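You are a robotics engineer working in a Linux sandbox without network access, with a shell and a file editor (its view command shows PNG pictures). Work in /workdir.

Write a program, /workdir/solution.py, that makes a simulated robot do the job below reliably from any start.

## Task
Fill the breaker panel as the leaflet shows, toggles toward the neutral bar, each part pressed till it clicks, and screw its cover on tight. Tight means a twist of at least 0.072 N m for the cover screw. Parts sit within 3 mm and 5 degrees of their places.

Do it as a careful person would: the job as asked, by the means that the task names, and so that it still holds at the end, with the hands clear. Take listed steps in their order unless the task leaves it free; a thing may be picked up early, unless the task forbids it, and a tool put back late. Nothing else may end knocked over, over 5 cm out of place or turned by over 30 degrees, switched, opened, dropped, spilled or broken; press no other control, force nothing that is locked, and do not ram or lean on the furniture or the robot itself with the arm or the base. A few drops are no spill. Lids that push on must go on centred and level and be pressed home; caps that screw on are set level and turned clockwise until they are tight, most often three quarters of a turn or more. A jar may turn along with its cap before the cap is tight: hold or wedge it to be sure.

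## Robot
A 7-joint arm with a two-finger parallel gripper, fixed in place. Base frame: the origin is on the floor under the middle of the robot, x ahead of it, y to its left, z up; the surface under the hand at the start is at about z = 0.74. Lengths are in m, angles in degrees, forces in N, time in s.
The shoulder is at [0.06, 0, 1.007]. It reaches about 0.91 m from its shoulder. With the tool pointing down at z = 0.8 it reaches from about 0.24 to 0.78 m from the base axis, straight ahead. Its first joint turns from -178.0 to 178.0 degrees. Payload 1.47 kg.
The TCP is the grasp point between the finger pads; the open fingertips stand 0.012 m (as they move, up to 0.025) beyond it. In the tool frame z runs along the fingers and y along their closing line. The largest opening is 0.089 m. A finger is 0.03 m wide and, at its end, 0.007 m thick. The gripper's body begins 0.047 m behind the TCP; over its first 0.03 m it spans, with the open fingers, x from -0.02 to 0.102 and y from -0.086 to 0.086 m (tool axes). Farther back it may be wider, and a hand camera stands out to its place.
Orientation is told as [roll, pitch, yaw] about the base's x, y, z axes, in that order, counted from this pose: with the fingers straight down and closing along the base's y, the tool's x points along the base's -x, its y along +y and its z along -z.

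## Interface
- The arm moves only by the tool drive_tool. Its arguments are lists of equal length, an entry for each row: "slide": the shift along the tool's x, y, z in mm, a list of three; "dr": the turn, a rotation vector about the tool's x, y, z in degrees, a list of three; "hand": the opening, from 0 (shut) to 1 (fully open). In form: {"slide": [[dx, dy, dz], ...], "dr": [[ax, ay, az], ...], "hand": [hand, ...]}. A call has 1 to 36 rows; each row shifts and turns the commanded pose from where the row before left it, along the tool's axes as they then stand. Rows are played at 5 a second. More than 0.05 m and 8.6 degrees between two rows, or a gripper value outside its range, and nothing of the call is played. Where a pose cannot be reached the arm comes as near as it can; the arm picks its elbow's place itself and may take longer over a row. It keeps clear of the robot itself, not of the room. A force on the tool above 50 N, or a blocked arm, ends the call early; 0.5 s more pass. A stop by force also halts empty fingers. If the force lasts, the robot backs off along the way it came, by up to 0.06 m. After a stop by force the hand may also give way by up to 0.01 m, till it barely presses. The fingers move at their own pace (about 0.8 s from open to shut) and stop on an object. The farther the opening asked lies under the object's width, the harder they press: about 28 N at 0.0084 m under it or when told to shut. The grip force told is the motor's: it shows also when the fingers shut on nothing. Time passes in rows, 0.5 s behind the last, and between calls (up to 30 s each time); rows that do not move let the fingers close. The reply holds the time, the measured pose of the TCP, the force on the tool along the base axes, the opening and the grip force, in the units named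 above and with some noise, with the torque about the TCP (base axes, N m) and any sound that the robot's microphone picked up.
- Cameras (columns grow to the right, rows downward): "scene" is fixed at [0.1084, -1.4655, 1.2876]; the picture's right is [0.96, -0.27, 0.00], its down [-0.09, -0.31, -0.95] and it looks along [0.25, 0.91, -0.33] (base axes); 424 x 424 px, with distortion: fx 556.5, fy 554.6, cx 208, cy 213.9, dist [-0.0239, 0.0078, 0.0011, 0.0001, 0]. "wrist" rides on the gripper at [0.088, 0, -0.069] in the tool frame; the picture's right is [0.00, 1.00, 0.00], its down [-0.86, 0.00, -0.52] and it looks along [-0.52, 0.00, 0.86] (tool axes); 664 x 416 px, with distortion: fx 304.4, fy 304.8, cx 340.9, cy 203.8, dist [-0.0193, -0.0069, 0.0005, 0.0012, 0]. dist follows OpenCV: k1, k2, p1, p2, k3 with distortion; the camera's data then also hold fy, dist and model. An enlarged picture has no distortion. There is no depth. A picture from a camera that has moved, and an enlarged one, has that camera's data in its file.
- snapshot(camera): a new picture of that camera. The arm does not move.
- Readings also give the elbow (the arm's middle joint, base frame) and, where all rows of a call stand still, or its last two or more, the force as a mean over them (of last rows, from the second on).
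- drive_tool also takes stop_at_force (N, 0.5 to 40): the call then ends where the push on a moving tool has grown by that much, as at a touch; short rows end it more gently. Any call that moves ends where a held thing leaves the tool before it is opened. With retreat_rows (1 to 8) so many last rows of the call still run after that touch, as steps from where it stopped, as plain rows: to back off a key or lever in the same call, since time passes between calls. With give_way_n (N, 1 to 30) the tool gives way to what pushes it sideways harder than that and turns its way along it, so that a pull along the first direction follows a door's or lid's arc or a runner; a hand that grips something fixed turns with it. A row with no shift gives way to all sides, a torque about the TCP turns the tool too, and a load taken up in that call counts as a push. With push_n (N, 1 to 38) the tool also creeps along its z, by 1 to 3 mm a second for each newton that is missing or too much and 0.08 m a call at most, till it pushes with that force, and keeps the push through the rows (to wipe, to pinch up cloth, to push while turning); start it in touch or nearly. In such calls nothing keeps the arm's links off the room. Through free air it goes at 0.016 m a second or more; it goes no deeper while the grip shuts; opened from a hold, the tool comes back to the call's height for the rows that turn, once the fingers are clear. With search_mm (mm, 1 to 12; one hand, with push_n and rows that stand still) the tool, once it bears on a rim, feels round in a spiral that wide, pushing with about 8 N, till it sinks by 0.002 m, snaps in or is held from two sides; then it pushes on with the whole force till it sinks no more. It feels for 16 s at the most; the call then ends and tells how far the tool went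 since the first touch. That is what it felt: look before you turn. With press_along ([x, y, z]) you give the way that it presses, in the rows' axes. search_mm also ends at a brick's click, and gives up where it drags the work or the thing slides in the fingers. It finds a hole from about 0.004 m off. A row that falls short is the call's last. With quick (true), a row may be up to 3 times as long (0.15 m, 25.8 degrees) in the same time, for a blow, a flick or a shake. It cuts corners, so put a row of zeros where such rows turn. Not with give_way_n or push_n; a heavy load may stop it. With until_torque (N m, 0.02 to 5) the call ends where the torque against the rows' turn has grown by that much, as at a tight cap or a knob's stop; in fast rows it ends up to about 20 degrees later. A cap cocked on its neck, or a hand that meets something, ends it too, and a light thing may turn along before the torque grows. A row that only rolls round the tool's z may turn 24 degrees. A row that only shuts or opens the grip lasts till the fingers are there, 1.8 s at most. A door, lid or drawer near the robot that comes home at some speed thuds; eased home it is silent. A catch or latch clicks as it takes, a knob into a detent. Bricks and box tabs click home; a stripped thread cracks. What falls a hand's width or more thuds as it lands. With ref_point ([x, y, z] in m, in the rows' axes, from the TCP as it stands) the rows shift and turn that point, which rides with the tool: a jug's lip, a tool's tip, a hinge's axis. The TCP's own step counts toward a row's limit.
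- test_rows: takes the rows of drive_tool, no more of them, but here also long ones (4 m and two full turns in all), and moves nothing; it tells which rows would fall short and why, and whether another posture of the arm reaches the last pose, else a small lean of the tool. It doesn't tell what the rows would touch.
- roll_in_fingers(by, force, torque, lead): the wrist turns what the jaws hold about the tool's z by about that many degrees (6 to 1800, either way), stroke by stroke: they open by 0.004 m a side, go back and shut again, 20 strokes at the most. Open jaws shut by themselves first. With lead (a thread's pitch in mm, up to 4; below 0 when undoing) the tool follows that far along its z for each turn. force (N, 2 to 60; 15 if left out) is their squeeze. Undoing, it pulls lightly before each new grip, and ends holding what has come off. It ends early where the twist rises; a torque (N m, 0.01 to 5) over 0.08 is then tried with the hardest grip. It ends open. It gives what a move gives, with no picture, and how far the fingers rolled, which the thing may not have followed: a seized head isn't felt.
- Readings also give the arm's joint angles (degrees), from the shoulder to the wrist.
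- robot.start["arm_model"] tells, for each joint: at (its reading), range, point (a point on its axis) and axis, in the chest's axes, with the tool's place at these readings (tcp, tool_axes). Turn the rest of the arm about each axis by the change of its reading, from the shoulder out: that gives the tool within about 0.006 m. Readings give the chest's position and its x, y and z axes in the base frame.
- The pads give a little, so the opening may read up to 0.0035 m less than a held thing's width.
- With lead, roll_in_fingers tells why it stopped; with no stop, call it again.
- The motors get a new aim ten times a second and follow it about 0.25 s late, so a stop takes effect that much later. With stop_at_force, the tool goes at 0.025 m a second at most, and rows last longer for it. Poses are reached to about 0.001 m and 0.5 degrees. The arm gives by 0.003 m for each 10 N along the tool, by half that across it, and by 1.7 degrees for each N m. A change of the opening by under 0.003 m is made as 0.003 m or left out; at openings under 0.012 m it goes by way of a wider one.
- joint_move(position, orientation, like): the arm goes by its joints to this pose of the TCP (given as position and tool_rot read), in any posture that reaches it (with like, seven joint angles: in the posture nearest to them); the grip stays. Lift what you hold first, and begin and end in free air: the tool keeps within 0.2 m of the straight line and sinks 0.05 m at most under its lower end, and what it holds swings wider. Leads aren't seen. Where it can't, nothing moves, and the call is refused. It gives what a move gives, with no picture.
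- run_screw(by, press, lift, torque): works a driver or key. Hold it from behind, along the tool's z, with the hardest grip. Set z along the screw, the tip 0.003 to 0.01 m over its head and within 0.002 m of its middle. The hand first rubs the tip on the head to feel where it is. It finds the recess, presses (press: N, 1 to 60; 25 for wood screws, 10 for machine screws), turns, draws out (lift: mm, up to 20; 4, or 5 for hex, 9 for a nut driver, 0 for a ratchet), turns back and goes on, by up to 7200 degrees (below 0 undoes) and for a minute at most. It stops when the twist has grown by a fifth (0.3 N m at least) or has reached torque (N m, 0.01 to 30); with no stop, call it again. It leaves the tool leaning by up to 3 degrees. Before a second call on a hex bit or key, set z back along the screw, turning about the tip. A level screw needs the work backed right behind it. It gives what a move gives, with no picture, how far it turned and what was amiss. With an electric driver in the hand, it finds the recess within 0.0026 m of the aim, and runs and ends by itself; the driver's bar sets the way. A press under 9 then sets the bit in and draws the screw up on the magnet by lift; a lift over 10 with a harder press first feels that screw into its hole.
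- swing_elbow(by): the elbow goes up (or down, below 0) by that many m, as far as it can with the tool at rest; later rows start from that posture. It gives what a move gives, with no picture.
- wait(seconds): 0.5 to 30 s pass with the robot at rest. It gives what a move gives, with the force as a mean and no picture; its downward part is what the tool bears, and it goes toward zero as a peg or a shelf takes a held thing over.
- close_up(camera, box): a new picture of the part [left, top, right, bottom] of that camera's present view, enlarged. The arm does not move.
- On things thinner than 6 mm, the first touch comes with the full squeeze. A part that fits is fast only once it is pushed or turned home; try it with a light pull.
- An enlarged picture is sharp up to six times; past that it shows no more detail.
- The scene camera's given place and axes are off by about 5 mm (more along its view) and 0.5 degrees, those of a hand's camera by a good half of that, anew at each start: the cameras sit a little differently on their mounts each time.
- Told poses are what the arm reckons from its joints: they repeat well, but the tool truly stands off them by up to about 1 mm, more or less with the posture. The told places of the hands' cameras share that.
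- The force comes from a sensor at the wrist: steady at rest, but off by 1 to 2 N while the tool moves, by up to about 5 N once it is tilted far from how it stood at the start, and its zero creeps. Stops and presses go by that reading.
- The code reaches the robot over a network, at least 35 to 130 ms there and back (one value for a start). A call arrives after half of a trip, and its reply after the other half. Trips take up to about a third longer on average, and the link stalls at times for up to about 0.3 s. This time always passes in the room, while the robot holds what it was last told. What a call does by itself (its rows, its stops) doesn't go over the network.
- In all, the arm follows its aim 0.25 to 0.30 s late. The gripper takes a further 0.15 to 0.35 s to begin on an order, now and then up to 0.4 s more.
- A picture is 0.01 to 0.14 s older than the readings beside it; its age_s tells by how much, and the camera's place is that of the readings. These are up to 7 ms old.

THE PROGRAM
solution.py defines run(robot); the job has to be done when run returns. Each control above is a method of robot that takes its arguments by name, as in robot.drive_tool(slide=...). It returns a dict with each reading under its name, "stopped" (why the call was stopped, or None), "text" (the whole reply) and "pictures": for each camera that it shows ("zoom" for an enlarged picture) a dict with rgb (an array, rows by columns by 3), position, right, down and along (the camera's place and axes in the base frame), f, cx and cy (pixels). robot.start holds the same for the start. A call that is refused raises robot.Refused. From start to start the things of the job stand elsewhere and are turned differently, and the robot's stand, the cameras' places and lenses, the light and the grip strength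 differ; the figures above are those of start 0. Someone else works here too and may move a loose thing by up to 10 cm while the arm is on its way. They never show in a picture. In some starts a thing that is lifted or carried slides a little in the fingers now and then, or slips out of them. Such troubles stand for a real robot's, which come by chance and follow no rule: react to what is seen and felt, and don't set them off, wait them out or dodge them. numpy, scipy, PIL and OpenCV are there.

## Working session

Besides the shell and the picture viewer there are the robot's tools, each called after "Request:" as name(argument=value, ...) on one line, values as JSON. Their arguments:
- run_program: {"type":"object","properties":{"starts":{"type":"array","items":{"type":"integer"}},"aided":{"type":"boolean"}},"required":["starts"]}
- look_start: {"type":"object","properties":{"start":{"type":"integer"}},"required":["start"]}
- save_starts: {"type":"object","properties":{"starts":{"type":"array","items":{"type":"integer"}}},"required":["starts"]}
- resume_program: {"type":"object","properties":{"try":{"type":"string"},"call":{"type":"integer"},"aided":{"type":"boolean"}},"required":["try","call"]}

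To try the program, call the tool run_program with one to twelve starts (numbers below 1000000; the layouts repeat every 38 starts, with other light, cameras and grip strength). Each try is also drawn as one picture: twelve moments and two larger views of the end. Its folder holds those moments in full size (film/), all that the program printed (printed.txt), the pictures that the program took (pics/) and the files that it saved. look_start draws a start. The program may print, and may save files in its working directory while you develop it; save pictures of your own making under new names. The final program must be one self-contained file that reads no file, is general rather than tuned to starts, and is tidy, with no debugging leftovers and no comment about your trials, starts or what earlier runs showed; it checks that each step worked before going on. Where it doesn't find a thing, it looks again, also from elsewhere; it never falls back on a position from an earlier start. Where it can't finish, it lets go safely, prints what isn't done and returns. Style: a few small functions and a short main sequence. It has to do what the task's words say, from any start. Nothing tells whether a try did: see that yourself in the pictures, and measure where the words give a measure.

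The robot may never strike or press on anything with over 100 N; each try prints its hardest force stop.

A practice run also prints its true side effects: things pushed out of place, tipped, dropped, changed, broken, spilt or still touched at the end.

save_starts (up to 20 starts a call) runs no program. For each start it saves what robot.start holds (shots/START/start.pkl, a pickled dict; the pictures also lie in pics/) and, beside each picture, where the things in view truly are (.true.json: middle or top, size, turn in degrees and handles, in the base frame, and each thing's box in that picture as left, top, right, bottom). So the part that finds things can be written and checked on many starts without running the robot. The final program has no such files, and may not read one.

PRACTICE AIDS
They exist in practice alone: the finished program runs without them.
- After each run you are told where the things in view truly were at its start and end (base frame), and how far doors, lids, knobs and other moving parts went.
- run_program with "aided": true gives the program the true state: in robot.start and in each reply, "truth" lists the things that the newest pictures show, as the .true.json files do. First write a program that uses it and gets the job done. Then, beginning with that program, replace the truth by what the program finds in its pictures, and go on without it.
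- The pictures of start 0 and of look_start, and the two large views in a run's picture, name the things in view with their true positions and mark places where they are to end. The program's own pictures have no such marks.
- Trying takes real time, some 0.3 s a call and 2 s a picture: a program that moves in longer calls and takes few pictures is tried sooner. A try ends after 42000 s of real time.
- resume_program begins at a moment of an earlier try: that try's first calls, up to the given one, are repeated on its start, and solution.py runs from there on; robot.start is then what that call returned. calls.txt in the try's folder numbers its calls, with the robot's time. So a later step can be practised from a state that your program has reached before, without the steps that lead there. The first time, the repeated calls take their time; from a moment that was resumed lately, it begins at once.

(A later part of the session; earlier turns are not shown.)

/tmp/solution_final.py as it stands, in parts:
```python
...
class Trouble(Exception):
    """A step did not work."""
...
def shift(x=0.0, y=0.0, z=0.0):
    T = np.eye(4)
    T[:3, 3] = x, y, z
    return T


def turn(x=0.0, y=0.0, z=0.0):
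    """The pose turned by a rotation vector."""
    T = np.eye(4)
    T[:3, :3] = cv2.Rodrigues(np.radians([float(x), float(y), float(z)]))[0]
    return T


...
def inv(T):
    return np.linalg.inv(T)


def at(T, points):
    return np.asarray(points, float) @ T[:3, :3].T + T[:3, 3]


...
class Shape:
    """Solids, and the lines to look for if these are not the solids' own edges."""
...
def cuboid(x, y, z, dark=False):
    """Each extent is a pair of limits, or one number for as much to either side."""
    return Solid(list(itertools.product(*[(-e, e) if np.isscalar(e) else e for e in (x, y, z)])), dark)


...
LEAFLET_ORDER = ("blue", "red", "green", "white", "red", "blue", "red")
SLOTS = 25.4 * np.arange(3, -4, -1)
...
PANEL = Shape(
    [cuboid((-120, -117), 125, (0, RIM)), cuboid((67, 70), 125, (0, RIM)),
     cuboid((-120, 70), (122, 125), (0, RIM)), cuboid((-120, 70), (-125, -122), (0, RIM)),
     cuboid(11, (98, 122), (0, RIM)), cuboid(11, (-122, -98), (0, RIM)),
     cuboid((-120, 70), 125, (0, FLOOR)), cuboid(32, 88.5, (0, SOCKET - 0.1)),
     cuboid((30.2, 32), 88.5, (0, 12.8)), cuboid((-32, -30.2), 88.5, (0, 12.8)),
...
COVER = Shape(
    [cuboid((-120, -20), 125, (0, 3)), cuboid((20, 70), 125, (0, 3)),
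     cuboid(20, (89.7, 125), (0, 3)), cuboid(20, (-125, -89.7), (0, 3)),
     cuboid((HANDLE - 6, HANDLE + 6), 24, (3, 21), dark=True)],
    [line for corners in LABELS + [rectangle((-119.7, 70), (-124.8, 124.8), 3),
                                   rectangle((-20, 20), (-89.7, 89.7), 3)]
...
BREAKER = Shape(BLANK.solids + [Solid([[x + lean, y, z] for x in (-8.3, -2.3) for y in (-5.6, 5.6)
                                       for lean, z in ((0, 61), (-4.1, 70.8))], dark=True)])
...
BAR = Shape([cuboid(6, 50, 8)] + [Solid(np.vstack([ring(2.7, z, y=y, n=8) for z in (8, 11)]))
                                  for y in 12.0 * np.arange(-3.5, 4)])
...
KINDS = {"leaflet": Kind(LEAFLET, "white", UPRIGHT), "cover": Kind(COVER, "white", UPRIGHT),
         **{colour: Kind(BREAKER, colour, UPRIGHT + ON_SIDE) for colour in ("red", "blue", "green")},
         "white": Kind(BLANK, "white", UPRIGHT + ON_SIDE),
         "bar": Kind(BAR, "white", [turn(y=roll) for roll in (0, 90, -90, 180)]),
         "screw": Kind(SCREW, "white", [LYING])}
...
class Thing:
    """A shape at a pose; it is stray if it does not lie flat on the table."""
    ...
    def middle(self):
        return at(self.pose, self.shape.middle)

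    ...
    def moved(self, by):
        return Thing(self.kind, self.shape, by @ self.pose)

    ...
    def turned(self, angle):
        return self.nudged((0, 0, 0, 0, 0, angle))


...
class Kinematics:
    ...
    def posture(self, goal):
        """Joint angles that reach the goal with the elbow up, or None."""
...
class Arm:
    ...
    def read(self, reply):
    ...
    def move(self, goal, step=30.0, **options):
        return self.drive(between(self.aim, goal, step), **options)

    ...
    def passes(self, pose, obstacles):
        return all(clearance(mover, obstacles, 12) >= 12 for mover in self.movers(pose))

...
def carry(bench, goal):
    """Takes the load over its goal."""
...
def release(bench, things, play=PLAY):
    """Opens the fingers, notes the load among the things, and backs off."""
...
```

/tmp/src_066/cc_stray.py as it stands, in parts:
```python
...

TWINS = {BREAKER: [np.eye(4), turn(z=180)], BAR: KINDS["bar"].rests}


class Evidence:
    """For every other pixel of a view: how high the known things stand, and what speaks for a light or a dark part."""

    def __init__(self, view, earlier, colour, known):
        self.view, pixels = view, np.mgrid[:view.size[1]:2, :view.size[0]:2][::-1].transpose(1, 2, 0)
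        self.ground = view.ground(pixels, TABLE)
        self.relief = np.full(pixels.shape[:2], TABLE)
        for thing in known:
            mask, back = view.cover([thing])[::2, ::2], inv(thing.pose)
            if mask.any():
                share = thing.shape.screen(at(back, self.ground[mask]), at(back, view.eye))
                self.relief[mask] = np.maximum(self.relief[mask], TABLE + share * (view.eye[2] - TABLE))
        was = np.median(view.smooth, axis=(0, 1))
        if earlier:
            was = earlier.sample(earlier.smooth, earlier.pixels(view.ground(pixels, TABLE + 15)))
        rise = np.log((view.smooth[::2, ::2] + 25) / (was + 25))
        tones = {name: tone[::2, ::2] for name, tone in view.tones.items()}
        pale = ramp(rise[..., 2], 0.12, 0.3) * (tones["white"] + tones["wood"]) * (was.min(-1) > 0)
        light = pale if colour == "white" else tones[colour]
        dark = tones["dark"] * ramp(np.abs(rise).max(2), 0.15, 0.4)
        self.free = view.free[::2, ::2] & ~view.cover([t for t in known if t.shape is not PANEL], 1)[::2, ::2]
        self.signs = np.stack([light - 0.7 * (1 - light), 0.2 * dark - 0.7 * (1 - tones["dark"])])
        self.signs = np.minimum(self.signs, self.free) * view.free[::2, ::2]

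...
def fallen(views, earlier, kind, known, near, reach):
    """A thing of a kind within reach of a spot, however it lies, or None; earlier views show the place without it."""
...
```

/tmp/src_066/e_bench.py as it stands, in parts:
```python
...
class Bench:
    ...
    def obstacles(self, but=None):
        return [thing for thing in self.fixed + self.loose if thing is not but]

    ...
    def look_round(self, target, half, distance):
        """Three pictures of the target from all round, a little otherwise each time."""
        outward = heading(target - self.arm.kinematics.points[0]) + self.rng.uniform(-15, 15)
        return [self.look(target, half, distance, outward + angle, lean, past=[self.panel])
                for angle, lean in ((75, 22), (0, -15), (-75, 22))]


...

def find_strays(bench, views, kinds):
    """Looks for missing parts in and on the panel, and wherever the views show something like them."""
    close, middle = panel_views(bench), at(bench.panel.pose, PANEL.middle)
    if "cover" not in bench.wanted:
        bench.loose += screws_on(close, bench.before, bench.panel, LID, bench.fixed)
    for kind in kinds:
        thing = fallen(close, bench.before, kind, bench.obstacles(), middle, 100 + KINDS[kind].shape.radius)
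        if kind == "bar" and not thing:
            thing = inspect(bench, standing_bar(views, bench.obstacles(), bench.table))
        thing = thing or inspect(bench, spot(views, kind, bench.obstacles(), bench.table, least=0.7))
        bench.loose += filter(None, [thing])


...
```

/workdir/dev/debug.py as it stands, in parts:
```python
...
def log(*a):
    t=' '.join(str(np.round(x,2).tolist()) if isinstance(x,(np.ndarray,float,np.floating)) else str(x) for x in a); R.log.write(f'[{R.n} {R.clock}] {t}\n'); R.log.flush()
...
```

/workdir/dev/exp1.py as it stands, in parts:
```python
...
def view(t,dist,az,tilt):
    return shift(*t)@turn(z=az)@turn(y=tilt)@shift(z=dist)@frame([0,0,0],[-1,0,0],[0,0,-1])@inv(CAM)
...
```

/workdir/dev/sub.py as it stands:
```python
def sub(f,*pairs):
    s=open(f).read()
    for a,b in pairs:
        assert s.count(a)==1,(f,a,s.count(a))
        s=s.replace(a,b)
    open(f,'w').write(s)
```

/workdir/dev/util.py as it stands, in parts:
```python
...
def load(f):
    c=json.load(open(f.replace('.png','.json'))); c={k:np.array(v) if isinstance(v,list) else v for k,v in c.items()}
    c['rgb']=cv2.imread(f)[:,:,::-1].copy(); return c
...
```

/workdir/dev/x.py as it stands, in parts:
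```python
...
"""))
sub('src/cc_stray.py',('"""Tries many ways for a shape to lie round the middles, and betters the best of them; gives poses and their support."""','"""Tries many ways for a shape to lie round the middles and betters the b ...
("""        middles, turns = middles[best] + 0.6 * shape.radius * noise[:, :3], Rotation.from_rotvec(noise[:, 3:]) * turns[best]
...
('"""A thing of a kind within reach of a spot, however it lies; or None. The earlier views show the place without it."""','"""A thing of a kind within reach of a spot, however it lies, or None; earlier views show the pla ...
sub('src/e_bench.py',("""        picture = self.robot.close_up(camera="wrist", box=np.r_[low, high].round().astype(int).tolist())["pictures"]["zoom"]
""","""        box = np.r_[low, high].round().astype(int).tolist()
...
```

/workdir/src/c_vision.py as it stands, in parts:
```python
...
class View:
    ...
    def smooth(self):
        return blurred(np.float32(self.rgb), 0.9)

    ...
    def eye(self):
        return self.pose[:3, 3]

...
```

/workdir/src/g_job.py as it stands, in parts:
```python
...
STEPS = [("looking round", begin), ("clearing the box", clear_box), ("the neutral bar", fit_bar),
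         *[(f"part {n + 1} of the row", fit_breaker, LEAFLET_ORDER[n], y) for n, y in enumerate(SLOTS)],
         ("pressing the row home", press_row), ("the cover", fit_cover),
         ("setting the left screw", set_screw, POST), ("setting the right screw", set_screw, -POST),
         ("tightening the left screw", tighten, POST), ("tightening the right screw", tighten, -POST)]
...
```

Request:
run_program(starts=[28,29,30,31,32,33,34,35,36,37])

```text
start 28: the program ran to its end; ended at 1981 s after 966 calls; force stops 0; side effects: none; picture: runs/067_start28/film.png
truly, at the start (base frame, m): panel cover middle [0.39, 0.289, 0.75], turned -113.0 degrees; fifteen amp breaker middle [0.441, -0.525, 0.752], turned 74.0 degrees; twenty amp breaker middle [0.61, -0.106, 0.752], turned 178.0 degrees; thirty amp breaker middle [0.401, -0.246, 0.752], turned -177.0 degrees; blank filler middle [0.582, -0.503, 0.752], turned -72.0 degrees; twenty amp breaker middle [0.319, -0.459, 0.752], turned 23.0 degrees; fifteen amp breaker middle [0.309, -0.11, 0.752], turned -93.0 degrees; twenty amp breaker middle [0.305, 0.046, 0.752], turned -14.0 degrees; neutral bar middle [0.643, 0.011, 0.746], turned 69.0 degrees; cover screw middle [0.434, -0.37, 0.743], turned -133.0 degrees
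truly, at the end (base frame, m): panel cover middle [0.46, -0.029, 0.802], turned -90.0 degrees; fifteen amp breaker middle [0.485, -0.081, 0.782], turned -90.0 degrees; twenty amp breaker middle [0.485, -0.106, 0.782], turned -90.0 degrees; thirty amp breaker middle [0.485, -0.005, 0.782], turned -90.0 degrees; blank filler middle [0.485, -0.03, 0.777], turned -90.0 degrees; twenty amp breaker middle [0.485, -0.055, 0.782], turned -90.0 degrees; fifteen amp breaker middle [0.485, 0.046, 0.782], turned -90.0 degrees; twenty amp breaker middle [0.485, 0.021, 0.782], turned -90.0 degrees; cover screw middle [0.485, -0.139, 0.79], turned -117.0 degrees; cover screw middle [0.485, 0.079, 0.79], turned 120.0 degrees; cross screwdriver middle [0.634, -0.294, 0.755], turned -103.0 degrees; breaker panel leaflet middle [0.788, -0.113, 0.873], turned -89.0 degrees
Trouble: the red part has slipped out.
Trouble: something is in the way to the red part.
Trouble: the screw part has slipped out.
The panel is filled and closed.

start 29: the program ran to its end; ended at 1874 s after 884 calls; force stops 0; side effects: none; picture: runs/067_start29/film.png
truly, at the start (base frame, m): panel cover middle [0.524, 0.436, 0.75], turned -130.0 degrees; fifteen amp breaker middle [0.457, -0.477, 0.752], turned 135.0 degrees; twenty amp breaker middle [0.532, -0.281, 0.752], turned -144.0 degrees; thirty amp breaker middle [0.434, -0.158, 0.752], turned -17.0 degrees; blank filler middle [0.769, -0.391, 0.752], turned -7.0 degrees; twenty amp breaker middle [0.554, -0.174, 0.752], turned 86.0 degrees; fifteen amp breaker middle [0.455, -0.044, 0.752], turned 126.0 degrees; twenty amp breaker middle [0.446, 0.127, 0.752], turned -26.0 degrees; neutral bar middle [0.686, 0.207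, 0.746], turned 154.0 degrees; cover screw middle [0.619, -0.159, 0.743], turned -124.0 degrees; cross screwdriver middle [0.683, -0.254, 0.755], turned -87.0 degrees
truly, at the end (base frame, m): panel cover middle [0.61, 0.02, 0.802], turned -90.0 degrees; fifteen amp breaker middle [0.635, -0.031, 0.782], turned -90.0 degrees; twenty amp breaker middle [0.635, -0.056, 0.782], turned -90.0 degrees; thirty amp breaker middle [0.635, 0.045, 0.782], turned -90.0 degrees; blank filler middle [0.635, 0.02, 0.777], turned 90.0 degrees; twenty amp breaker middle [0.635, -0.005, 0.782], turned -90.0 degrees; fifteen amp breaker middle [0.635, 0.096, 0.782], turned -90.0 degrees; twenty amp breaker middle [0.635, 0.071, 0.782], turned -90.0 degrees; cover screw middle [0.635, -0.089, 0.79], turned -111.0 degrees; cover screw middle [0.635, 0.129, 0.79], turned 119.0 degrees; cross screwdriver middle [0.683, -0.254, 0.755], turned -87.0 degrees; breaker panel leaflet middle [0.909, -0.02, 0.873], turned -83.0 degrees
Trouble: the red part is not where it was.
The panel is filled and closed.

start 30: the program ran to its end; ended at 2090 s after 970 calls; force stops 0; side effects: none; picture: runs/067_start30/film.png
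truly, at the start (base frame, m): panel cover middle [0.49, 0.317, 0.75], turned 87.0 degrees; fifteen amp breaker middle [0.315, -0.296, 0.752], turned 148.0 degrees; twenty amp breaker middle [0.372, -0.184, 0.752], turned -172.0 degrees; thirty amp breaker middle [0.473, -0.184, 0.752], turned 167.0 degrees; blank filler middle [0.375, -0.454, 0.752], turned -102.0 degrees; twenty amp breaker middle [0.297, 0.006, 0.752], turned -124.0 degrees; fifteen amp breaker middle [0.282, -0.117, 0.752], turned -173.0 degrees; twenty amp breaker middle [0.621, -0.076, 0.752], turned -12.0 degrees; neutral bar middle [0.626, 0.126, 0.746], turned 28.0 degrees; cover screw middle [0.399, -0.291, 0.743], turned -136.0 degrees; cover screw middle [0.334, -0.388, 0.743], turned -19.0 degrees; cross screwdriver middle [0.627, -0.271, 0.755], turned -84.0 degrees
truly, at the end (base frame, m): panel cover middle [0.461, 0.02, 0.802], turned -90.0 degrees; fifteen amp breaker middle [0.485, -0.031, 0.782], turned -90.0 degrees; twenty amp breaker middle [0.485, 0.071, 0.782], turned -90.0 degrees; thirty amp breaker middle [0.485, 0.045, 0.782], turned -90.0 degrees; blank filler middle [0.485, 0.02, 0.777], turned -90.0 degrees; twenty amp breaker middle [0.485, -0.005, 0.782], turned -90.0 degrees; fifteen amp breaker middle [0.485, 0.096, 0.782], turned -90.0 degrees; twenty amp breaker middle [0.485, -0.056, 0.782], turned -90.0 degrees; cover screw middle [0.485, -0.089, 0.79], turned -86.0 degrees; cover screw middle [0.485, 0.129, 0.79], turned 66.0 degrees; cross screwdriver middle [0.627, -0.271, 0.755], turned -84.0 degrees; breaker panel leaflet middle [0.795, 0.056, 0.873], turned -88.0 degrees
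Trouble: the red part did not come down as it should.
Trouble: the red part has slipped out.
Trouble: the green part has slipped out.
Trouble: the red part has slipped out.
Trouble: the red part has slipped out.
The panel is filled and closed.

start 31: the program ran to its end; ended at 1897 s after 895 calls; force stops 0; side effects: none; picture: runs/067_start31/film.png
truly, at the start (base frame, m): panel cover middle [0.591, 0.298, 0.75], turned -6.0 degrees; fifteen amp breaker middle [0.512, -0.403, 0.752], turned 106.0 degrees; twenty amp breaker middle [0.513, -0.265, 0.752], turned -33.0 degrees; thirty amp breaker middle [0.394, -0.299, 0.752], turned -166.0 degrees; blank filler middle [0.584, -0.572, 0.752], turned 141.0 degrees; twenty amp breaker middle [0.647, -0.207, 0.752], turned 10.0 degrees; fifteen amp breaker middle [0.379, -0.575, 0.752], turned -1.0 degrees; twenty amp breaker middle [0.339, -0.097, 0.752], turned -37.0 degrees; neutral bar middle [0.543, 0.119, 0.746], turned 126.0 degrees; cover screw middle [0.425, -0.453, 0.744], turned 5.0 degrees; cover screw middle [0.724, -0.383, 0.743], turned 106.0 degrees
truly, at the end (base frame, m): panel cover middle [0.511, -0.08, 0.802], turned -90.0 degrees; fifteen amp breaker middle [0.535, -0.004, 0.782], turned -90.0 degrees; twenty amp breaker middle [0.535, -0.105, 0.782], turned -90.0 degrees; thirty amp breaker middle [0.535, -0.055, 0.782], turned -90.0 degrees; blank filler middle [0.535, -0.08, 0.777], turned -90.0 degrees; twenty amp breaker middle [0.535, -0.156, 0.782], turned -90.0 degrees; fifteen amp breaker middle [0.535, -0.131, 0.782], turned -90.0 degrees; twenty amp breaker middle [0.535, -0.029, 0.782], turned -90.0 degrees; cover screw middle [0.535, -0.189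, 0.79], turned -125.0 degrees; cover screw middle [0.535, 0.029, 0.79], turned 98.0 degrees; cross screwdriver middle [0.61, -0.37, 0.755], turned -90.0 degrees; breaker panel leaflet middle [0.808, -0.101, 0.873], turned -89.0 degrees
The panel is filled and closed.

start 32: the program ran to its end; ended at 2350 s after 1135 calls; force stops 0; side effects: none; picture: runs/067_start32/film.png
truly, at the start (base frame, m): panel cover middle [0.144, 0.527, 0.75], turned -38.0 degrees; fifteen amp breaker middle [0.54, 0.27, 0.776], turned 180.0 degrees; twenty amp breaker middle [0.483, 0.012, 0.752], turned 14.0 degrees; thirty amp breaker middle [0.331, 0.2, 0.752], turned 103.0 degrees; blank filler middle [0.61, 0.411, 0.752], turned -19.0 degrees; twenty amp breaker middle [0.856, 0.118, 0.752], turned 79.0 degrees; fifteen amp breaker middle [0.61, -0.051, 0.752], turned 141.0 degrees; twenty amp breaker middle [0.585, 0.164, 0.752], turned -80.0 degrees; neutral bar middle [0.336, 0.667, 0.746], turned 162.0 degrees; cover screw middle [0.438, 0.186, 0.743], turned -158.0 degrees
truly, at the end (base frame, m): panel cover middle [0.418, 0.374, 0.802], turned -45.0 degrees; fifteen amp breaker middle [0.381, 0.446, 0.782], turned -45.0 degrees; twenty amp breaker middle [0.399, 0.428, 0.782], turned -45.0 degrees; thirty amp breaker middle [0.417, 0.41, 0.782], turned -45.0 degrees; blank filler middle [0.435, 0.392, 0.777], turned 135.0 degrees; twenty amp breaker middle [0.489, 0.338, 0.782], turned -45.0 degrees; fifteen amp breaker middle [0.471, 0.356, 0.782], turned -45.0 degrees; twenty amp breaker middle [0.453, 0.374, 0.782], turned -45.0 degrees; cover screw middle [0.358, 0.469, 0.79], turned 146.0 degrees; cover screw middle [0.512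, 0.315, 0.79], turned -142.0 degrees; cross screwdriver middle [0.698, 0.212, 0.755], turned -56.0 degrees; breaker panel leaflet middle [0.698, 0.565, 0.873], turned -47.0 degrees
Trouble: the bar part is not where it was.
Trouble: the bar part has slipped out.
Trouble: the screw part has slipped out.
Trouble: the screw part could not be gripped where it lay.
Trouble: the screw part could not be gripped where it lay.
Trouble: the screw part could not be gripped where it lay.
The panel is filled and closed.

start 33: the program ran to its end; ended at 1811 s after 826 calls; force stops 0; side effects: none; picture: runs/067_start33/film.png
truly, at the start (base frame, m): panel cover middle [0.203, 0.608, 0.75], turned -35.0 degrees; fifteen amp breaker middle [0.768, -0.016, 0.752], turned -20.0 degrees; twenty amp breaker middle [0.523, 0.018, 0.752], turned 130.0 degrees; thirty amp breaker middle [0.313, 0.239, 0.752], turned -165.0 degrees; blank filler middle [0.513, 0.152, 0.752], turned -48.0 degrees; twenty amp breaker middle [0.628, -0.088, 0.752], turned 131.0 degrees; fifteen amp breaker middle [0.622, 0.191, 0.752], turned -15.0 degrees; twenty amp breaker middle [0.396, 0.175, 0.776], turned 51.0 degrees; neutral bar middle [0.415, 0.532, 0.746], turned 14.0 degrees; cover screw middle [0.445, 0.046, 0.743], turned -158.0 degrees; cover screw middle [0.646, 0.044, 0.743], turned -139.0 degrees; cross screwdriver middle [0.705, 0.248, 0.755], turned -54.0 degrees
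truly, at the end (base frame, m): panel cover middle [0.453, 0.339, 0.802], turned -45.0 degrees; fifteen amp breaker middle [0.506, 0.321, 0.782], turned -45.0 degrees; twenty amp breaker middle [0.488, 0.339, 0.782], turned -45.0 degrees; thirty amp breaker middle [0.452, 0.375, 0.782], turned -45.0 degrees; blank filler middle [0.47, 0.357, 0.777], turned -45.0 degrees; twenty amp breaker middle [0.524, 0.303, 0.782], turned -45.0 degrees; fifteen amp breaker middle [0.416, 0.411, 0.782], turned -45.0 degrees; twenty amp breaker middle [0.434, 0.393, 0.782], turned -45.0 degrees; cover screw middle [0.547, 0.28, 0.79], turned -93.0 degrees; cover screw middle [0.393, 0.434, 0.79], turned 141.0 degrees; cross screwdriver middle [0.705, 0.248, 0.755], turned -54.0 degrees; breaker panel leaflet middle [0.674, 0.558, 0.873], turned -36.0 degrees
The panel is filled and closed.

start 34: the program ran to its end; ended at 2014 s after 928 calls; force stops 0; side effects: none; picture: runs/067_start34/film.png
truly, at the start (base frame, m): panel cover middle [0.193, 0.595, 0.75], turned -43.0 degrees; fifteen amp breaker middle [0.577, 0.187, 0.752], turned 103.0 degrees; twenty amp breaker middle [0.458, 0.123, 0.752], turned -95.0 degrees; thirty amp breaker middle [0.564, 0.021, 0.752], turned 28.0 degrees; blank filler middle [0.646, 0.371, 0.752], turned 6.0 degrees; twenty amp breaker middle [0.665, -0.081, 0.752], turned -163.0 degrees; fifteen amp breaker middle [0.316, 0.223, 0.752], turned -61.0 degrees; twenty amp breaker middle [0.853, 0.141, 0.752], turned 124.0 degrees; neutral bar middle [0.469, 0.547, 0.746], turned 86.0 degrees; cover screw middle [0.574, 0.291, 0.743], turned -67.0 degrees; cover screw middle [0.738, 0.051, 0.743], turned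 -114.0 degrees
truly, at the end (base frame, m): panel cover middle [0.417, 0.375, 0.802], turned -45.0 degrees; fifteen amp breaker middle [0.471, 0.356, 0.782], turned -45.0 degrees; twenty amp breaker middle [0.399, 0.428, 0.782], turned -45.0 degrees; thirty amp breaker middle [0.417, 0.41, 0.782], turned -45.0 degrees; blank filler middle [0.435, 0.392, 0.777], turned -45.0 degrees; twenty amp breaker middle [0.453, 0.374, 0.782], turned -45.0 degrees; fifteen amp breaker middle [0.381, 0.446, 0.782], turned -45.0 degrees; twenty amp breaker middle [0.489, 0.338, 0.782], turned -45.0 degrees; cover screw middle [0.512, 0.315, 0.79], turned -41.0 degrees; cover screw middle [0.358, 0.469, 0.79], turned 130.0 degrees; cross screwdriver middle [0.687, 0.225, 0.755], turned -41.0 degrees; breaker panel leaflet middle [0.71, 0.532, 0.873], turned -45.0 degrees
Trouble: the bar part has slipped out.
Trouble: no bar part is in sight.
The panel is filled and closed.

start 35: the program ran to its end; ended at 2153 s after 1028 calls; force stops 0; side effects: none; picture: runs/067_start35/film.png
truly, at the start (base frame, m): panel cover middle [0.461, 0.411, 0.75], turned 114.0 degrees; fifteen amp breaker middle [0.464, -0.291, 0.752], turned -114.0 degrees; twenty amp breaker middle [0.315, -0.225, 0.752], turned 163.0 degrees; thirty amp breaker middle [0.544, -0.494, 0.752], turned 69.0 degrees; blank filler middle [0.675, -0.096, 0.752], turned -104.0 degrees; twenty amp breaker middle [0.411, -0.173, 0.752], turned 125.0 degrees; fifteen amp breaker middle [0.401, -0.464, 0.752], turned -168.0 degrees; twenty amp breaker middle [0.337, -0.052, 0.752], turned -114.0 degrees; neutral bar middle [0.676, 0.056, 0.746], turned -134.0 degrees; cover screw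 middle [0.46, -0.053, 0.747], turned -176.0 degrees; cover screw middle [0.576, -0.341, 0.744], turned -126.0 degrees
truly, at the end (base frame, m): panel cover middle [0.511, 0.02, 0.802], turned -90.0 degrees; fifteen amp breaker middle [0.535, 0.096, 0.782], turned -90.0 degrees; twenty amp breaker middle [0.535, -0.056, 0.782], turned -90.0 degrees; thirty amp breaker middle [0.535, 0.045, 0.782], turned -90.0 degrees; blank filler middle [0.535, 0.02, 0.777], turned -90.0 degrees; twenty amp breaker middle [0.535, -0.005, 0.782], turned -90.0 degrees; fifteen amp breaker middle [0.535, -0.031, 0.782], turned -90.0 degrees; twenty amp breaker middle [0.535, 0.071, 0.782], turned -90.0 degrees; cover screw middle [0.535, 0.129, 0.79], turned 39.0 degrees; cover screw middle [0.535, -0.089, 0.79], turned -105.0 degrees; cross screwdriver middle [0.656, -0.301, 0.755], turned -107.0 degrees; breaker panel leaflet middle [0.844, -0.043, 0.873], turned -93.0 degrees
Trouble: the screw part has slipped out.
Trouble: the white part has slipped out.
Trouble: the red part has slipped out.
Trouble: the red part has slipped out.
The panel is filled and closed.

start 36: the program ran to its end; ended at 1692 s after 796 calls; force stops 0; side effects: none; picture: runs/067_start36/film.png
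truly, at the start (base frame, m): panel cover middle [0.166, 0.529, 0.75], turned -121.0 degrees; fifteen amp breaker middle [0.663, 0.149, 0.752], turned -140.0 degrees; twenty amp breaker middle [0.607, 0.363, 0.776], turned 34.0 degrees; thirty amp breaker middle [0.625, -0.09, 0.752], turned -125.0 degrees; blank filler middle [0.482, 0.079, 0.752], turned 17.0 degrees; twenty amp breaker middle [0.645, 0.03, 0.752], turned 57.0 degrees; fifteen amp breaker middle [0.399, 0.182, 0.776], turned 69.0 degrees; twenty amp breaker middle [0.284, 0.295, 0.752], turned -159.0 degrees; neutral bar middle [0.4, 0.606, 0.746], turned 148.0 degrees; cover screw middle [0.674, 0.356, 0.743], turned -79.0 degrees; cover screw middle [0.788, -0.084, 0.744], turned -17.0 degrees
truly, at the end (base frame, m): panel cover middle [0.487, 0.304, 0.802], turned -45.0 degrees; fifteen amp breaker middle [0.542, 0.286, 0.782], turned -45.0 degrees; twenty amp breaker middle [0.47, 0.358, 0.782], turned -45.0 degrees; thirty amp breaker middle [0.488, 0.34, 0.782], turned -45.0 degrees; blank filler middle [0.506, 0.322, 0.777], turned -45.0 degrees; twenty amp breaker middle [0.56, 0.268, 0.782], turned -45.0 degrees; fifteen amp breaker middle [0.452, 0.376, 0.782], turned -45.0 degrees; twenty amp breaker middle [0.524, 0.304, 0.782], turned -45.0 degrees; cover screw middle [0.583, 0.245, 0.79], turned -66.0 degrees; cover screw middle [0.429, 0.399, 0.79], turned 124.0 degrees; cross screwdriver middle [0.817, 0.172, 0.755], turned -26.0 degrees; breaker panel leaflet middle [0.669, 0.567, 0.873], turned -48.0 degrees
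The panel is filled and closed.

start 37: the program ran to its end; ended at 1025 s after 549 calls; force stops 0; side effects: none; picture: runs/067_start37/film.png
truly, at the start (base frame, m): panel cover middle [0.437, 0.205, 0.75], turned -15.0 degrees; fifteen amp breaker middle [0.386, -0.268, 0.752], turned 57.0 degrees; twenty amp breaker middle [0.349, -0.174, 0.752], turned -21.0 degrees; thirty amp breaker middle [0.41, -0.398, 0.752], turned 99.0 degrees; blank filler middle [0.516, -0.35, 0.752], turned 144.0 degrees; twenty amp breaker middle [0.388, -0.508, 0.752], turned 60.0 degrees; fifteen amp breaker middle [0.301, -0.286, 0.752], turned 30.0 degrees; twenty amp breaker middle [0.639, -0.12, 0.752], turned 37.0 degrees; neutral bar middle [0.672, 0.149, 0.746], turned -59.0 degrees; cover screw middle [0.314, -0.364, 0.743], turned -169.0 degrees; cover screw middle [0.702, -0.251, 0.744], turned -25.0 degrees
truly, at the end (base frame, m): panel cover middle [0.437, 0.205, 0.75], turned -15.0 degrees; fifteen amp breaker middle [0.386, -0.268, 0.752], turned 57.0 degrees; twenty amp breaker middle [0.535, -0.029, 0.782], turned -90.0 degrees; thirty amp breaker middle [0.409, 0.293, 0.755], turned 91.0 degrees; blank filler middle [0.516, -0.35, 0.752], turned 144.0 degrees; twenty amp breaker middle [0.388, -0.508, 0.752], turned 60.0 degrees; fifteen amp breaker middle [0.535, -0.004, 0.782], turned -90.0 degrees; twenty amp breaker middle [0.639, -0.12, 0.752], turned 37.0 degrees; neutral bar middle [0.457, -0.08, 0.768], turned -90.0 degrees; cover screw middle [0.314, -0.364, 0.743], turned -169.0 degrees; breaker panel leaflet middle [0.833, -0.143, 0.873], turned -89.0 degrees; cross screwdriver middle [0.649, -0.388, 0.755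], turned -78.0 degrees
Trouble: the green part has slipped out.
Trouble: no green part is in sight.
Trouble: no green part is in sight.
Trouble: no green part is in sight.
Trouble: no green part is in sight.
Trouble: no green part is in sight.
Trouble: no green part is in sight.
Trouble: no green part is in sight.
Trouble: no green part is in sight.
Trouble: no green part is in sight.
Trouble: no green part is in sight.
Trouble: no green part is in sight.
Trouble: no green part is in sight.
Trouble: no green part is in sight.
Not done: part 3 of the row; part 4 of the row; part 5 of the row; part 6 of the row; part 7 of the row; pressing the row home; the cover; setting the left screw; setting the right screw; tightening the left screw; tightening the right screw
```

```bash
cd /workdir && cmp solution.py /tmp/solution_final.py && echo same; cp -r src /tmp/src_067; cp solution.py dev/solution_067.py; ls runs/067_start37 runs/067_start37/film; ls runs/067_start37/pics | wc -l; ls runs/067_start37/pics | sed -n '60,80p' | tr '\n' ' '
```

```text
same
runs/067_start37:
calls.txt
film
film.png
pics
printed.txt
solution.py

runs/067_start37/film:
00_0s.png
01_27s.png
02_93s.png
03_118s.png
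04_172s.png
05_226s.png
06_328s.png
07_409s.png
08_573s.png
09_713s.png
10_931s.png
11_1025s.png
406
122_zoom.png 124_zoom.json 124_zoom.png 135_zoom.json 135_zoom.png 139_zoom.json 139_zoom.png 145_zoom.json 145_zoom.png 153_zoom.json 153_zoom.png 160_zoom.json 160_zoom.png 162_zoom.json 162_zoom.png 174_zoom.json 174_zoom.png 177_zoom.json 177_zoom.png 183_zoom.json 183_zoom.png 
```

View /workdir/runs/067_start37/film.png

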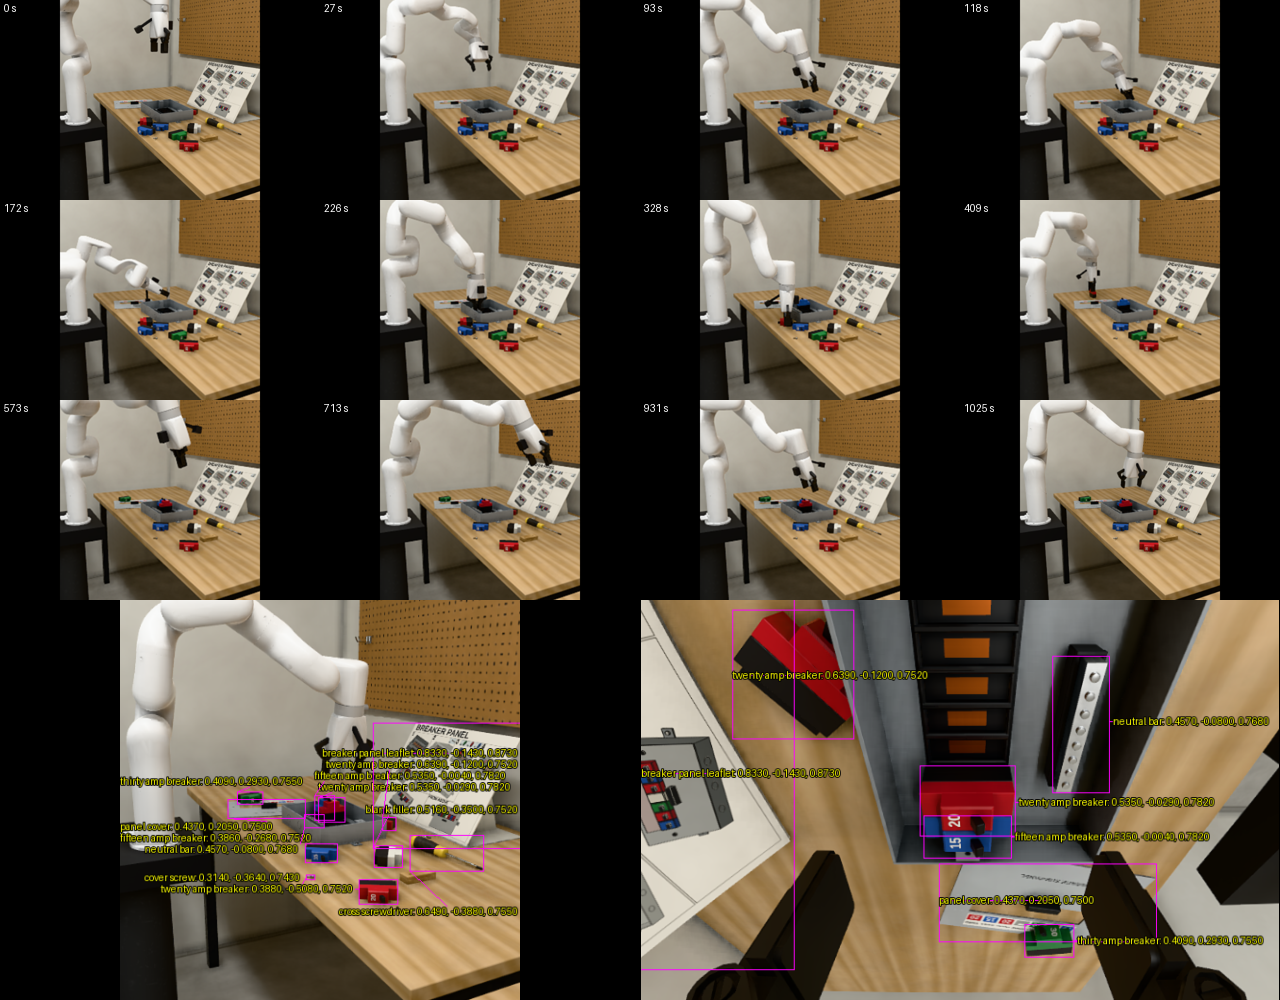

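```bash
cd /workdir && python3 - <<'E'
exec(open('/workdir/dev/sub.py').read())
sub('src/cc_stray.py',('''TWINS = {BREAKER: [np.eye(4), turn(z=180)], BAR: KINDS["bar"].rests}
''','''TWINS = {BREAKER: [np.eye(4), turn(z=180)], BAR: KINDS["bar"].rests}


def lookalikes(known, colour):
    """What of the known things could pass for a part of a colour: of the cover, just its handle and labels."""
    labels = [cuboid((25, 46), (y - 13, y + 13), (3, 3.1)) for y, of in zip(SLOTS, LEAFLET_ORDER) if of == colour]
    marks = Shape(COVER.solids[-1:] + ([cuboid((23, 65), 93, (3, 3.1))] if colour == "white" else labels))
    return [Thing("marks", marks, thing.pose) if thing.shape is COVER else thing
            for thing in known if thing.shape is not PANEL]
'''),
('''        was = np.median(view.smooth, axis=(0, 1))
        if earlier:
''','''        image, plate = view.smooth[::2, ::2], view.cover([thing for thing in known if thing.shape is COVER])[::2, ::2]
        was = np.zeros_like(image) + np.median(image, axis=(0, 1))
        if plate.any():
            was[plate] = np.median(image[plate], axis=0)
        if earlier:
'''),
('''np.log((view.smooth[::2, ::2] + 25) / (was + 25))''','''np.log((image + 25) / (was + 25))'''),
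('''~view.cover([t for t in known if t.shape is not PANEL], 1)[::2, ::2]''','''~view.cover(lookalikes(known, colour), 1)[::2, ::2]'''))
sub('src/e_bench.py',('''def find_strays(bench, views, kinds):
    """Looks for missing parts in and on the panel, and wherever the views show something like them."""''',
'''def on_cover(bench, kind):
    """A part of a kind that lies on the loose cover, or None."""
    cover = next((thing for thing in bench.loose if thing.shape is COVER), None)
    views = cover and bench.look_round(cover.middle, 170, 300)
    return cover and inspect(bench, fallen(views, [None] * 3, kind, bench.obstacles(), cover.middle, 160))


def find_strays(bench, views, kinds):
    """Looks for missing parts in the panel, wherever the views show something like them, and on the cover."""'''),
('''        bench.loose += filter(None, [thing])''','''        bench.loose += filter(None, [thing or on_cover(bench, kind)])'''))
E
cat > dev/m17.py <<'E'

# dev: lets each of the first parts go over the lying cover
_put, DROPPED = put, set()
def put(bench, goal):
    arm=bench.arm
    if goal.kind in DROPPED or goal.kind in ('screw','cover'): return _put(bench, goal)
    DROPPED.add(goal.kind); rng=np.random.default_rng(int(abs(goal.middle.sum())*7)+len(DROPPED))
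    cover=[t for t in bench.loose if t.kind=='cover'][0]
    for _ in range(40):
        p=at(cover.pose,[rng.uniform(-105,55),rng.uniform(-110,110),0])
        held=arm.load.moved(arm.pose); held=held.moved(shift(*p[:2]-held.middle[:2],36)).turned(rng.uniform(-40,40))
        pose=held.pose@inv(arm.load.pose)
        if arm.kinematics.posture(pose) is not None and arm.passes(pose,bench.obstacles()): break
    carry(bench,held.pose); arm.move(pose,5,stop_at_force=5)
    log('DROP',goal.kind,at(inv(cover.pose),p).round(),p.round()); release(bench,[])
    raise Trouble('let go over the cover')
_inspect=inspect
def inspect(bench,old):
    r=_inspect(bench,old)
    if old is not None and old.stray and old.kind!='screw': log('inspect',old.kind,*((r.middle.round(1),r.pose[2,:3].round(1),r.stray) if r else [None]))
    return r
ATTEMPTS=6
STEPS[:]=[STEPS[0]]+STEPS[2:7]
E
cat dev/full.py | head -3; ./build.sh dev/debug.py dev/m17.py dev/full.py
```

```text
_run=run
def run(robot):
    global R; R=Rec(robot)
```

Request:
run_program(starts=[37,28,33,29,36,31], aided=true)

```text
start 37: the program ran to its end; ended at 1277 s after 606 calls; force stops 0; side effects: none; picture: runs/068_start37/film.png
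truly, at the start (base frame, m): panel cover middle [0.437, 0.205, 0.75], turned -15.0 degrees; fifteen amp breaker middle [0.386, -0.268, 0.752], turned 57.0 degrees; twenty amp breaker middle [0.349, -0.174, 0.752], turned -21.0 degrees; thirty amp breaker middle [0.41, -0.398, 0.752], turned 99.0 degrees; blank filler middle [0.516, -0.35, 0.752], turned 144.0 degrees; twenty amp breaker middle [0.388, -0.508, 0.752], turned 60.0 degrees; fifteen amp breaker middle [0.301, -0.286, 0.752], turned 30.0 degrees; twenty amp breaker middle [0.639, -0.12, 0.752], turned 37.0 degrees; neutral bar middle [0.672, 0.149, 0.746], turned -59.0 degrees; cover screw middle [0.314, -0.364, 0.743], turned -169.0 degrees; cover screw middle [0.702, -0.251, 0.744], turned -25.0 degrees
truly, at the end (base frame, m): panel cover middle [0.437, 0.205, 0.75], turned -15.0 degrees; fifteen amp breaker middle [0.386, -0.268, 0.752], turned 57.0 degrees; twenty amp breaker middle [0.535, -0.029, 0.782], turned -90.0 degrees; thirty amp breaker middle [0.535, -0.055, 0.782], turned -90.0 degrees; blank filler middle [0.535, -0.08, 0.777], turned 90.0 degrees; twenty amp breaker middle [0.388, -0.508, 0.752], turned 60.0 degrees; fifteen amp breaker middle [0.535, -0.004, 0.782], turned -90.0 degrees; twenty amp breaker middle [0.639, -0.12, 0.752], turned 37.0 degrees; neutral bar middle [0.457, -0.08, 0.768], turned 90.0 degrees; cover screw middle [0.314, -0.364, 0.743], turned -169.0 degrees; breaker panel leaflet middle [0.833, -0.143, 0.873], turned -89.0 degrees; cross screwdriver middle [0.649, -0.388, 0.755], turned -78.0 degrees
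Trouble: the fingers missed the bar part.
Trouble: let go over the cover.
Trouble: let go over the cover.
Trouble: let go over the cover.
Trouble: let go over the cover.
Trouble: let go over the cover.
Trouble: the white part has slipped out.
The panel is filled and closed.
clicks 5

start 28: the program ran to its end; ended at 1320 s after 637 calls; force stops 0; side effects: none; picture: runs/068_start28/film.png
truly, at the start (base frame, m): panel cover middle [0.39, 0.289, 0.75], turned -113.0 degrees; fifteen amp breaker middle [0.441, -0.525, 0.752], turned 74.0 degrees; twenty amp breaker middle [0.61, -0.106, 0.752], turned 178.0 degrees; thirty amp breaker middle [0.401, -0.246, 0.752], turned -177.0 degrees; blank filler middle [0.582, -0.503, 0.752], turned -72.0 degrees; twenty amp breaker middle [0.319, -0.459, 0.752], turned 23.0 degrees; fifteen amp breaker middle [0.309, -0.11, 0.752], turned -93.0 degrees; twenty amp breaker middle [0.305, 0.046, 0.752], turned -14.0 degrees; neutral bar middle [0.643, 0.011, 0.746], turned 69.0 degrees; cover screw middle [0.434, -0.37, 0.743], turned -133.0 degrees
truly, at the end (base frame, m): panel cover middle [0.39, 0.289, 0.75], turned -113.0 degrees; fifteen amp breaker middle [0.441, -0.525, 0.752], turned 74.0 degrees; twenty amp breaker middle [0.61, -0.106, 0.752], turned 178.0 degrees; thirty amp breaker middle [0.485, -0.005, 0.782], turned -90.0 degrees; blank filler middle [0.485, -0.03, 0.777], turned -90.0 degrees; twenty amp breaker middle [0.319, -0.459, 0.752], turned 23.0 degrees; fifteen amp breaker middle [0.485, 0.046, 0.782], turned -90.0 degrees; twenty amp breaker middle [0.485, 0.021, 0.782], turned -90.0 degrees; neutral bar middle [0.407, -0.03, 0.768], turned -90.0 degrees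; cover screw middle [0.434, -0.37, 0.743], turned -133.0 degrees; breaker panel leaflet middle [0.788, -0.113, 0.873], turned -89.0 degrees; cross screwdriver middle [0.634, -0.294, 0.755], turned -103.0 degrees
Trouble: let go over the cover.
Trouble: let go over the cover.
Trouble: let go over the cover.
Trouble: let go over the cover.
Trouble: the fingers missed the green part.
Trouble: the fingers missed the green part.
Trouble: the fingers missed the green part.
Trouble: the fingers missed the green part.
Trouble: the white part is not where it was.
Trouble: let go over the cover.
The panel is filled and closed.
clicks 5

start 33: the program ran to its end; ended at 660 s after 211 calls; force stops 0; side effects: none; picture: runs/068_start33/film.png
truly, at the start (base frame, m): panel cover middle [0.203, 0.608, 0.75], turned -35.0 degrees; fifteen amp breaker middle [0.768, -0.016, 0.752], turned -20.0 degrees; twenty amp breaker middle [0.523, 0.018, 0.752], turned 130.0 degrees; thirty amp breaker middle [0.313, 0.239, 0.752], turned -165.0 degrees; blank filler middle [0.513, 0.152, 0.752], turned -48.0 degrees; twenty amp breaker middle [0.628, -0.088, 0.752], turned 131.0 degrees; fifteen amp breaker middle [0.622, 0.191, 0.752], turned -15.0 degrees; twenty amp breaker middle [0.396, 0.175, 0.776], turned 51.0 degrees; neutral bar middle [0.415, 0.532, 0.746], turned 14.0 degrees; cover screw middle [0.445, 0.046, 0.743], turned -158.0 degrees; cover screw middle [0.646, 0.044, 0.743], turned -139.0 degrees; cross screwdriver middle [0.705, 0.248, 0.755], turned -54.0 degrees
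truly, at the end (base frame, m): panel cover middle [0.203, 0.608, 0.75], turned -35.0 degrees; fifteen amp breaker middle [0.768, -0.016, 0.752], turned -20.0 degrees; twenty amp breaker middle [0.523, 0.018, 0.752], turned 130.0 degrees; thirty amp breaker middle [0.313, 0.239, 0.752], turned -165.0 degrees; blank filler middle [0.513, 0.152, 0.752], turned -48.0 degrees; twenty amp breaker middle [0.628, -0.088, 0.752], turned 131.0 degrees; fifteen amp breaker middle [0.622, 0.191, 0.752], turned -15.0 degrees; twenty amp breaker middle [0.396, 0.175, 0.776], turned 51.0 degrees; neutral bar middle [0.22, 0.599, 0.766], turned 45.0 degrees; cover screw middle [0.445, 0.046, 0.743], turned -158.0 degrees; cover screw middle [0.646, 0.044, 0.743], turned -139.0 degrees
Trouble: let go over the cover.
Trouble: no bar part is in sight.
Trouble: no bar part is in sight.
Trouble: no bar part is in sight.
Trouble: no bar part is in sight.
Trouble: no bar part is in sight.
Not done: the neutral bar; part 1 of the row; part 2 of the row; part 3 of the row; part 4 of the row
clicks 0

start 29: the program ran to its end; ended at 665 s after 211 calls; force stops 0; side effects: none; picture: runs/068_start29/film.png
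truly, at the start (base frame, m): panel cover middle [0.524, 0.436, 0.75], turned -130.0 degrees; fifteen amp breaker middle [0.457, -0.477, 0.752], turned 135.0 degrees; twenty amp breaker middle [0.532, -0.281, 0.752], turned -144.0 degrees; thirty amp breaker middle [0.434, -0.158, 0.752], turned -17.0 degrees; blank filler middle [0.769, -0.391, 0.752], turned -7.0 degrees; twenty amp breaker middle [0.554, -0.174, 0.752], turned 86.0 degrees; fifteen amp breaker middle [0.455, -0.044, 0.752], turned 126.0 degrees; twenty amp breaker middle [0.446, 0.127, 0.752], turned -26.0 degrees; neutral bar middle [0.686, 0.207, 0.746], turned 154.0 degrees; cover screw middle [0.619, -0.159, 0.743], turned -124.0 degrees; cross screwdriver middle [0.683, -0.254, 0.755], turned -87.0 degrees
truly, at the end (base frame, m): panel cover middle [0.524, 0.436, 0.75], turned -130.0 degrees; fifteen amp breaker middle [0.457, -0.477, 0.752], turned 135.0 degrees; twenty amp breaker middle [0.532, -0.281, 0.752], turned -144.0 degrees; thirty amp breaker middle [0.434, -0.158, 0.752], turned -17.0 degrees; blank filler middle [0.769, -0.391, 0.752], turned -7.0 degrees; twenty amp breaker middle [0.554, -0.174, 0.752], turned 86.0 degrees; fifteen amp breaker middle [0.455, -0.044, 0.752], turned 126.0 degrees; twenty amp breaker middle [0.446, 0.127, 0.752], turned -26.0 degrees; neutral bar middle [0.503, 0.317, 0.749], turned 164.0 degrees
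Trouble: let go over the cover.
Trouble: no bar part is in sight.
Trouble: no bar part is in sight.
Trouble: no bar part is in sight.
Trouble: no bar part is in sight.
Trouble: no bar part is in sight.
Not done: the neutral bar; part 1 of the row; part 2 of the row; part 3 of the row; part 4 of the row
clicks 0

start 36: the program ran to its end; ended at 657 s after 205 calls; force stops 0; side effects: none; picture: runs/068_start36/film.png
truly, at the start (base frame, m): panel cover middle [0.166, 0.529, 0.75], turned -121.0 degrees; fifteen amp breaker middle [0.663, 0.149, 0.752], turned -140.0 degrees; twenty amp breaker middle [0.607, 0.363, 0.776], turned 34.0 degrees; thirty amp breaker middle [0.625, -0.09, 0.752], turned -125.0 degrees; blank filler middle [0.482, 0.079, 0.752], turned 17.0 degrees; twenty amp breaker middle [0.645, 0.03, 0.752], turned 57.0 degrees; fifteen amp breaker middle [0.399, 0.182, 0.776], turned 69.0 degrees; twenty amp breaker middle [0.284, 0.295, 0.752], turned -159.0 degrees; neutral bar middle [0.4, 0.606, 0.746], turned 148.0 degrees; cover screw middle [0.674, 0.356, 0.743], turned -79.0 degrees; cover screw middle [0.788, -0.084, 0.744], turned -17.0 degrees
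truly, at the end (base frame, m): panel cover middle [0.166, 0.529, 0.75], turned -121.0 degrees; fifteen amp breaker middle [0.663, 0.149, 0.752], turned -140.0 degrees; twenty amp breaker middle [0.607, 0.363, 0.776], turned 34.0 degrees; thirty amp breaker middle [0.625, -0.09, 0.752], turned -125.0 degrees; blank filler middle [0.482, 0.079, 0.752], turned 17.0 degrees; twenty amp breaker middle [0.645, 0.03, 0.752], turned 57.0 degrees; fifteen amp breaker middle [0.399, 0.182, 0.776], turned 69.0 degrees; twenty amp breaker middle [0.284, 0.295, 0.752], turned -159.0 degrees; neutral bar middle [0.141, 0.44, 0.749], turned 150.0 degrees; cover screw middle [0.788, -0.084, 0.744], turned -17.0 degrees
Trouble: let go over the cover.
Trouble: no bar part is in sight.
Trouble: no bar part is in sight.
Trouble: no bar part is in sight.
Trouble: no bar part is in sight.
Trouble: no bar part is in sight.
Not done: the neutral bar; part 1 of the row; part 2 of the row; part 3 of the row; part 4 of the row
clicks 0

start 31: the program ran to its end; ended at 1646 s after 707 calls; force stops 0; side effects: none; picture: runs/068_start31/film.png
truly, at the start (base frame, m): panel cover middle [0.591, 0.298, 0.75], turned -6.0 degrees; fifteen amp breaker middle [0.512, -0.403, 0.752], turned 106.0 degrees; twenty amp breaker middle [0.513, -0.265, 0.752], turned -33.0 degrees; thirty amp breaker middle [0.394, -0.299, 0.752], turned -166.0 degrees; blank filler middle [0.584, -0.572, 0.752], turned 141.0 degrees; twenty amp breaker middle [0.647, -0.207, 0.752], turned 10.0 degrees; fifteen amp breaker middle [0.379, -0.575, 0.752], turned -1.0 degrees; twenty amp breaker middle [0.339, -0.097, 0.752], turned -37.0 degrees; neutral bar middle [0.543, 0.119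, 0.746], turned 126.0 degrees; cover screw middle [0.425, -0.453, 0.744], turned 5.0 degrees; cover screw middle [0.724, -0.383, 0.743], turned 106.0 degrees
truly, at the end (base frame, m): panel cover middle [0.591, 0.298, 0.75], turned -6.0 degrees; fifteen amp breaker middle [0.535, -0.004, 0.782], turned -90.0 degrees; twenty amp breaker middle [0.535, -0.029, 0.782], turned -90.0 degrees; thirty amp breaker middle [0.535, -0.055, 0.782], turned -90.0 degrees; blank filler middle [0.632, 0.37, 0.755], turned -91.0 degrees; twenty amp breaker middle [0.647, -0.207, 0.752], turned 10.0 degrees; fifteen amp breaker middle [0.379, -0.575, 0.752], turned -1.0 degrees; twenty amp breaker middle [0.673, 0.307, 0.755], turned -91.0 degrees; neutral bar middle [0.457, -0.08, 0.768], turned 90.0 degrees; cover screw middle [0.425, -0.453, 0.744], turned 5.0 degrees
Trouble: let go over the cover.
Trouble: the bar part does not come upright.
Trouble: let go over the cover.
Trouble: let go over the cover.
Trouble: let go over the cover.
Trouble: let go over the cover.
Trouble: no white part is in sight.
Trouble: no white part is in sight.
Trouble: no white part is in sight.
Trouble: no white part is in sight.
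Trouble: no white part is in sight.
Not done: part 4 of the row
clicks 4
```

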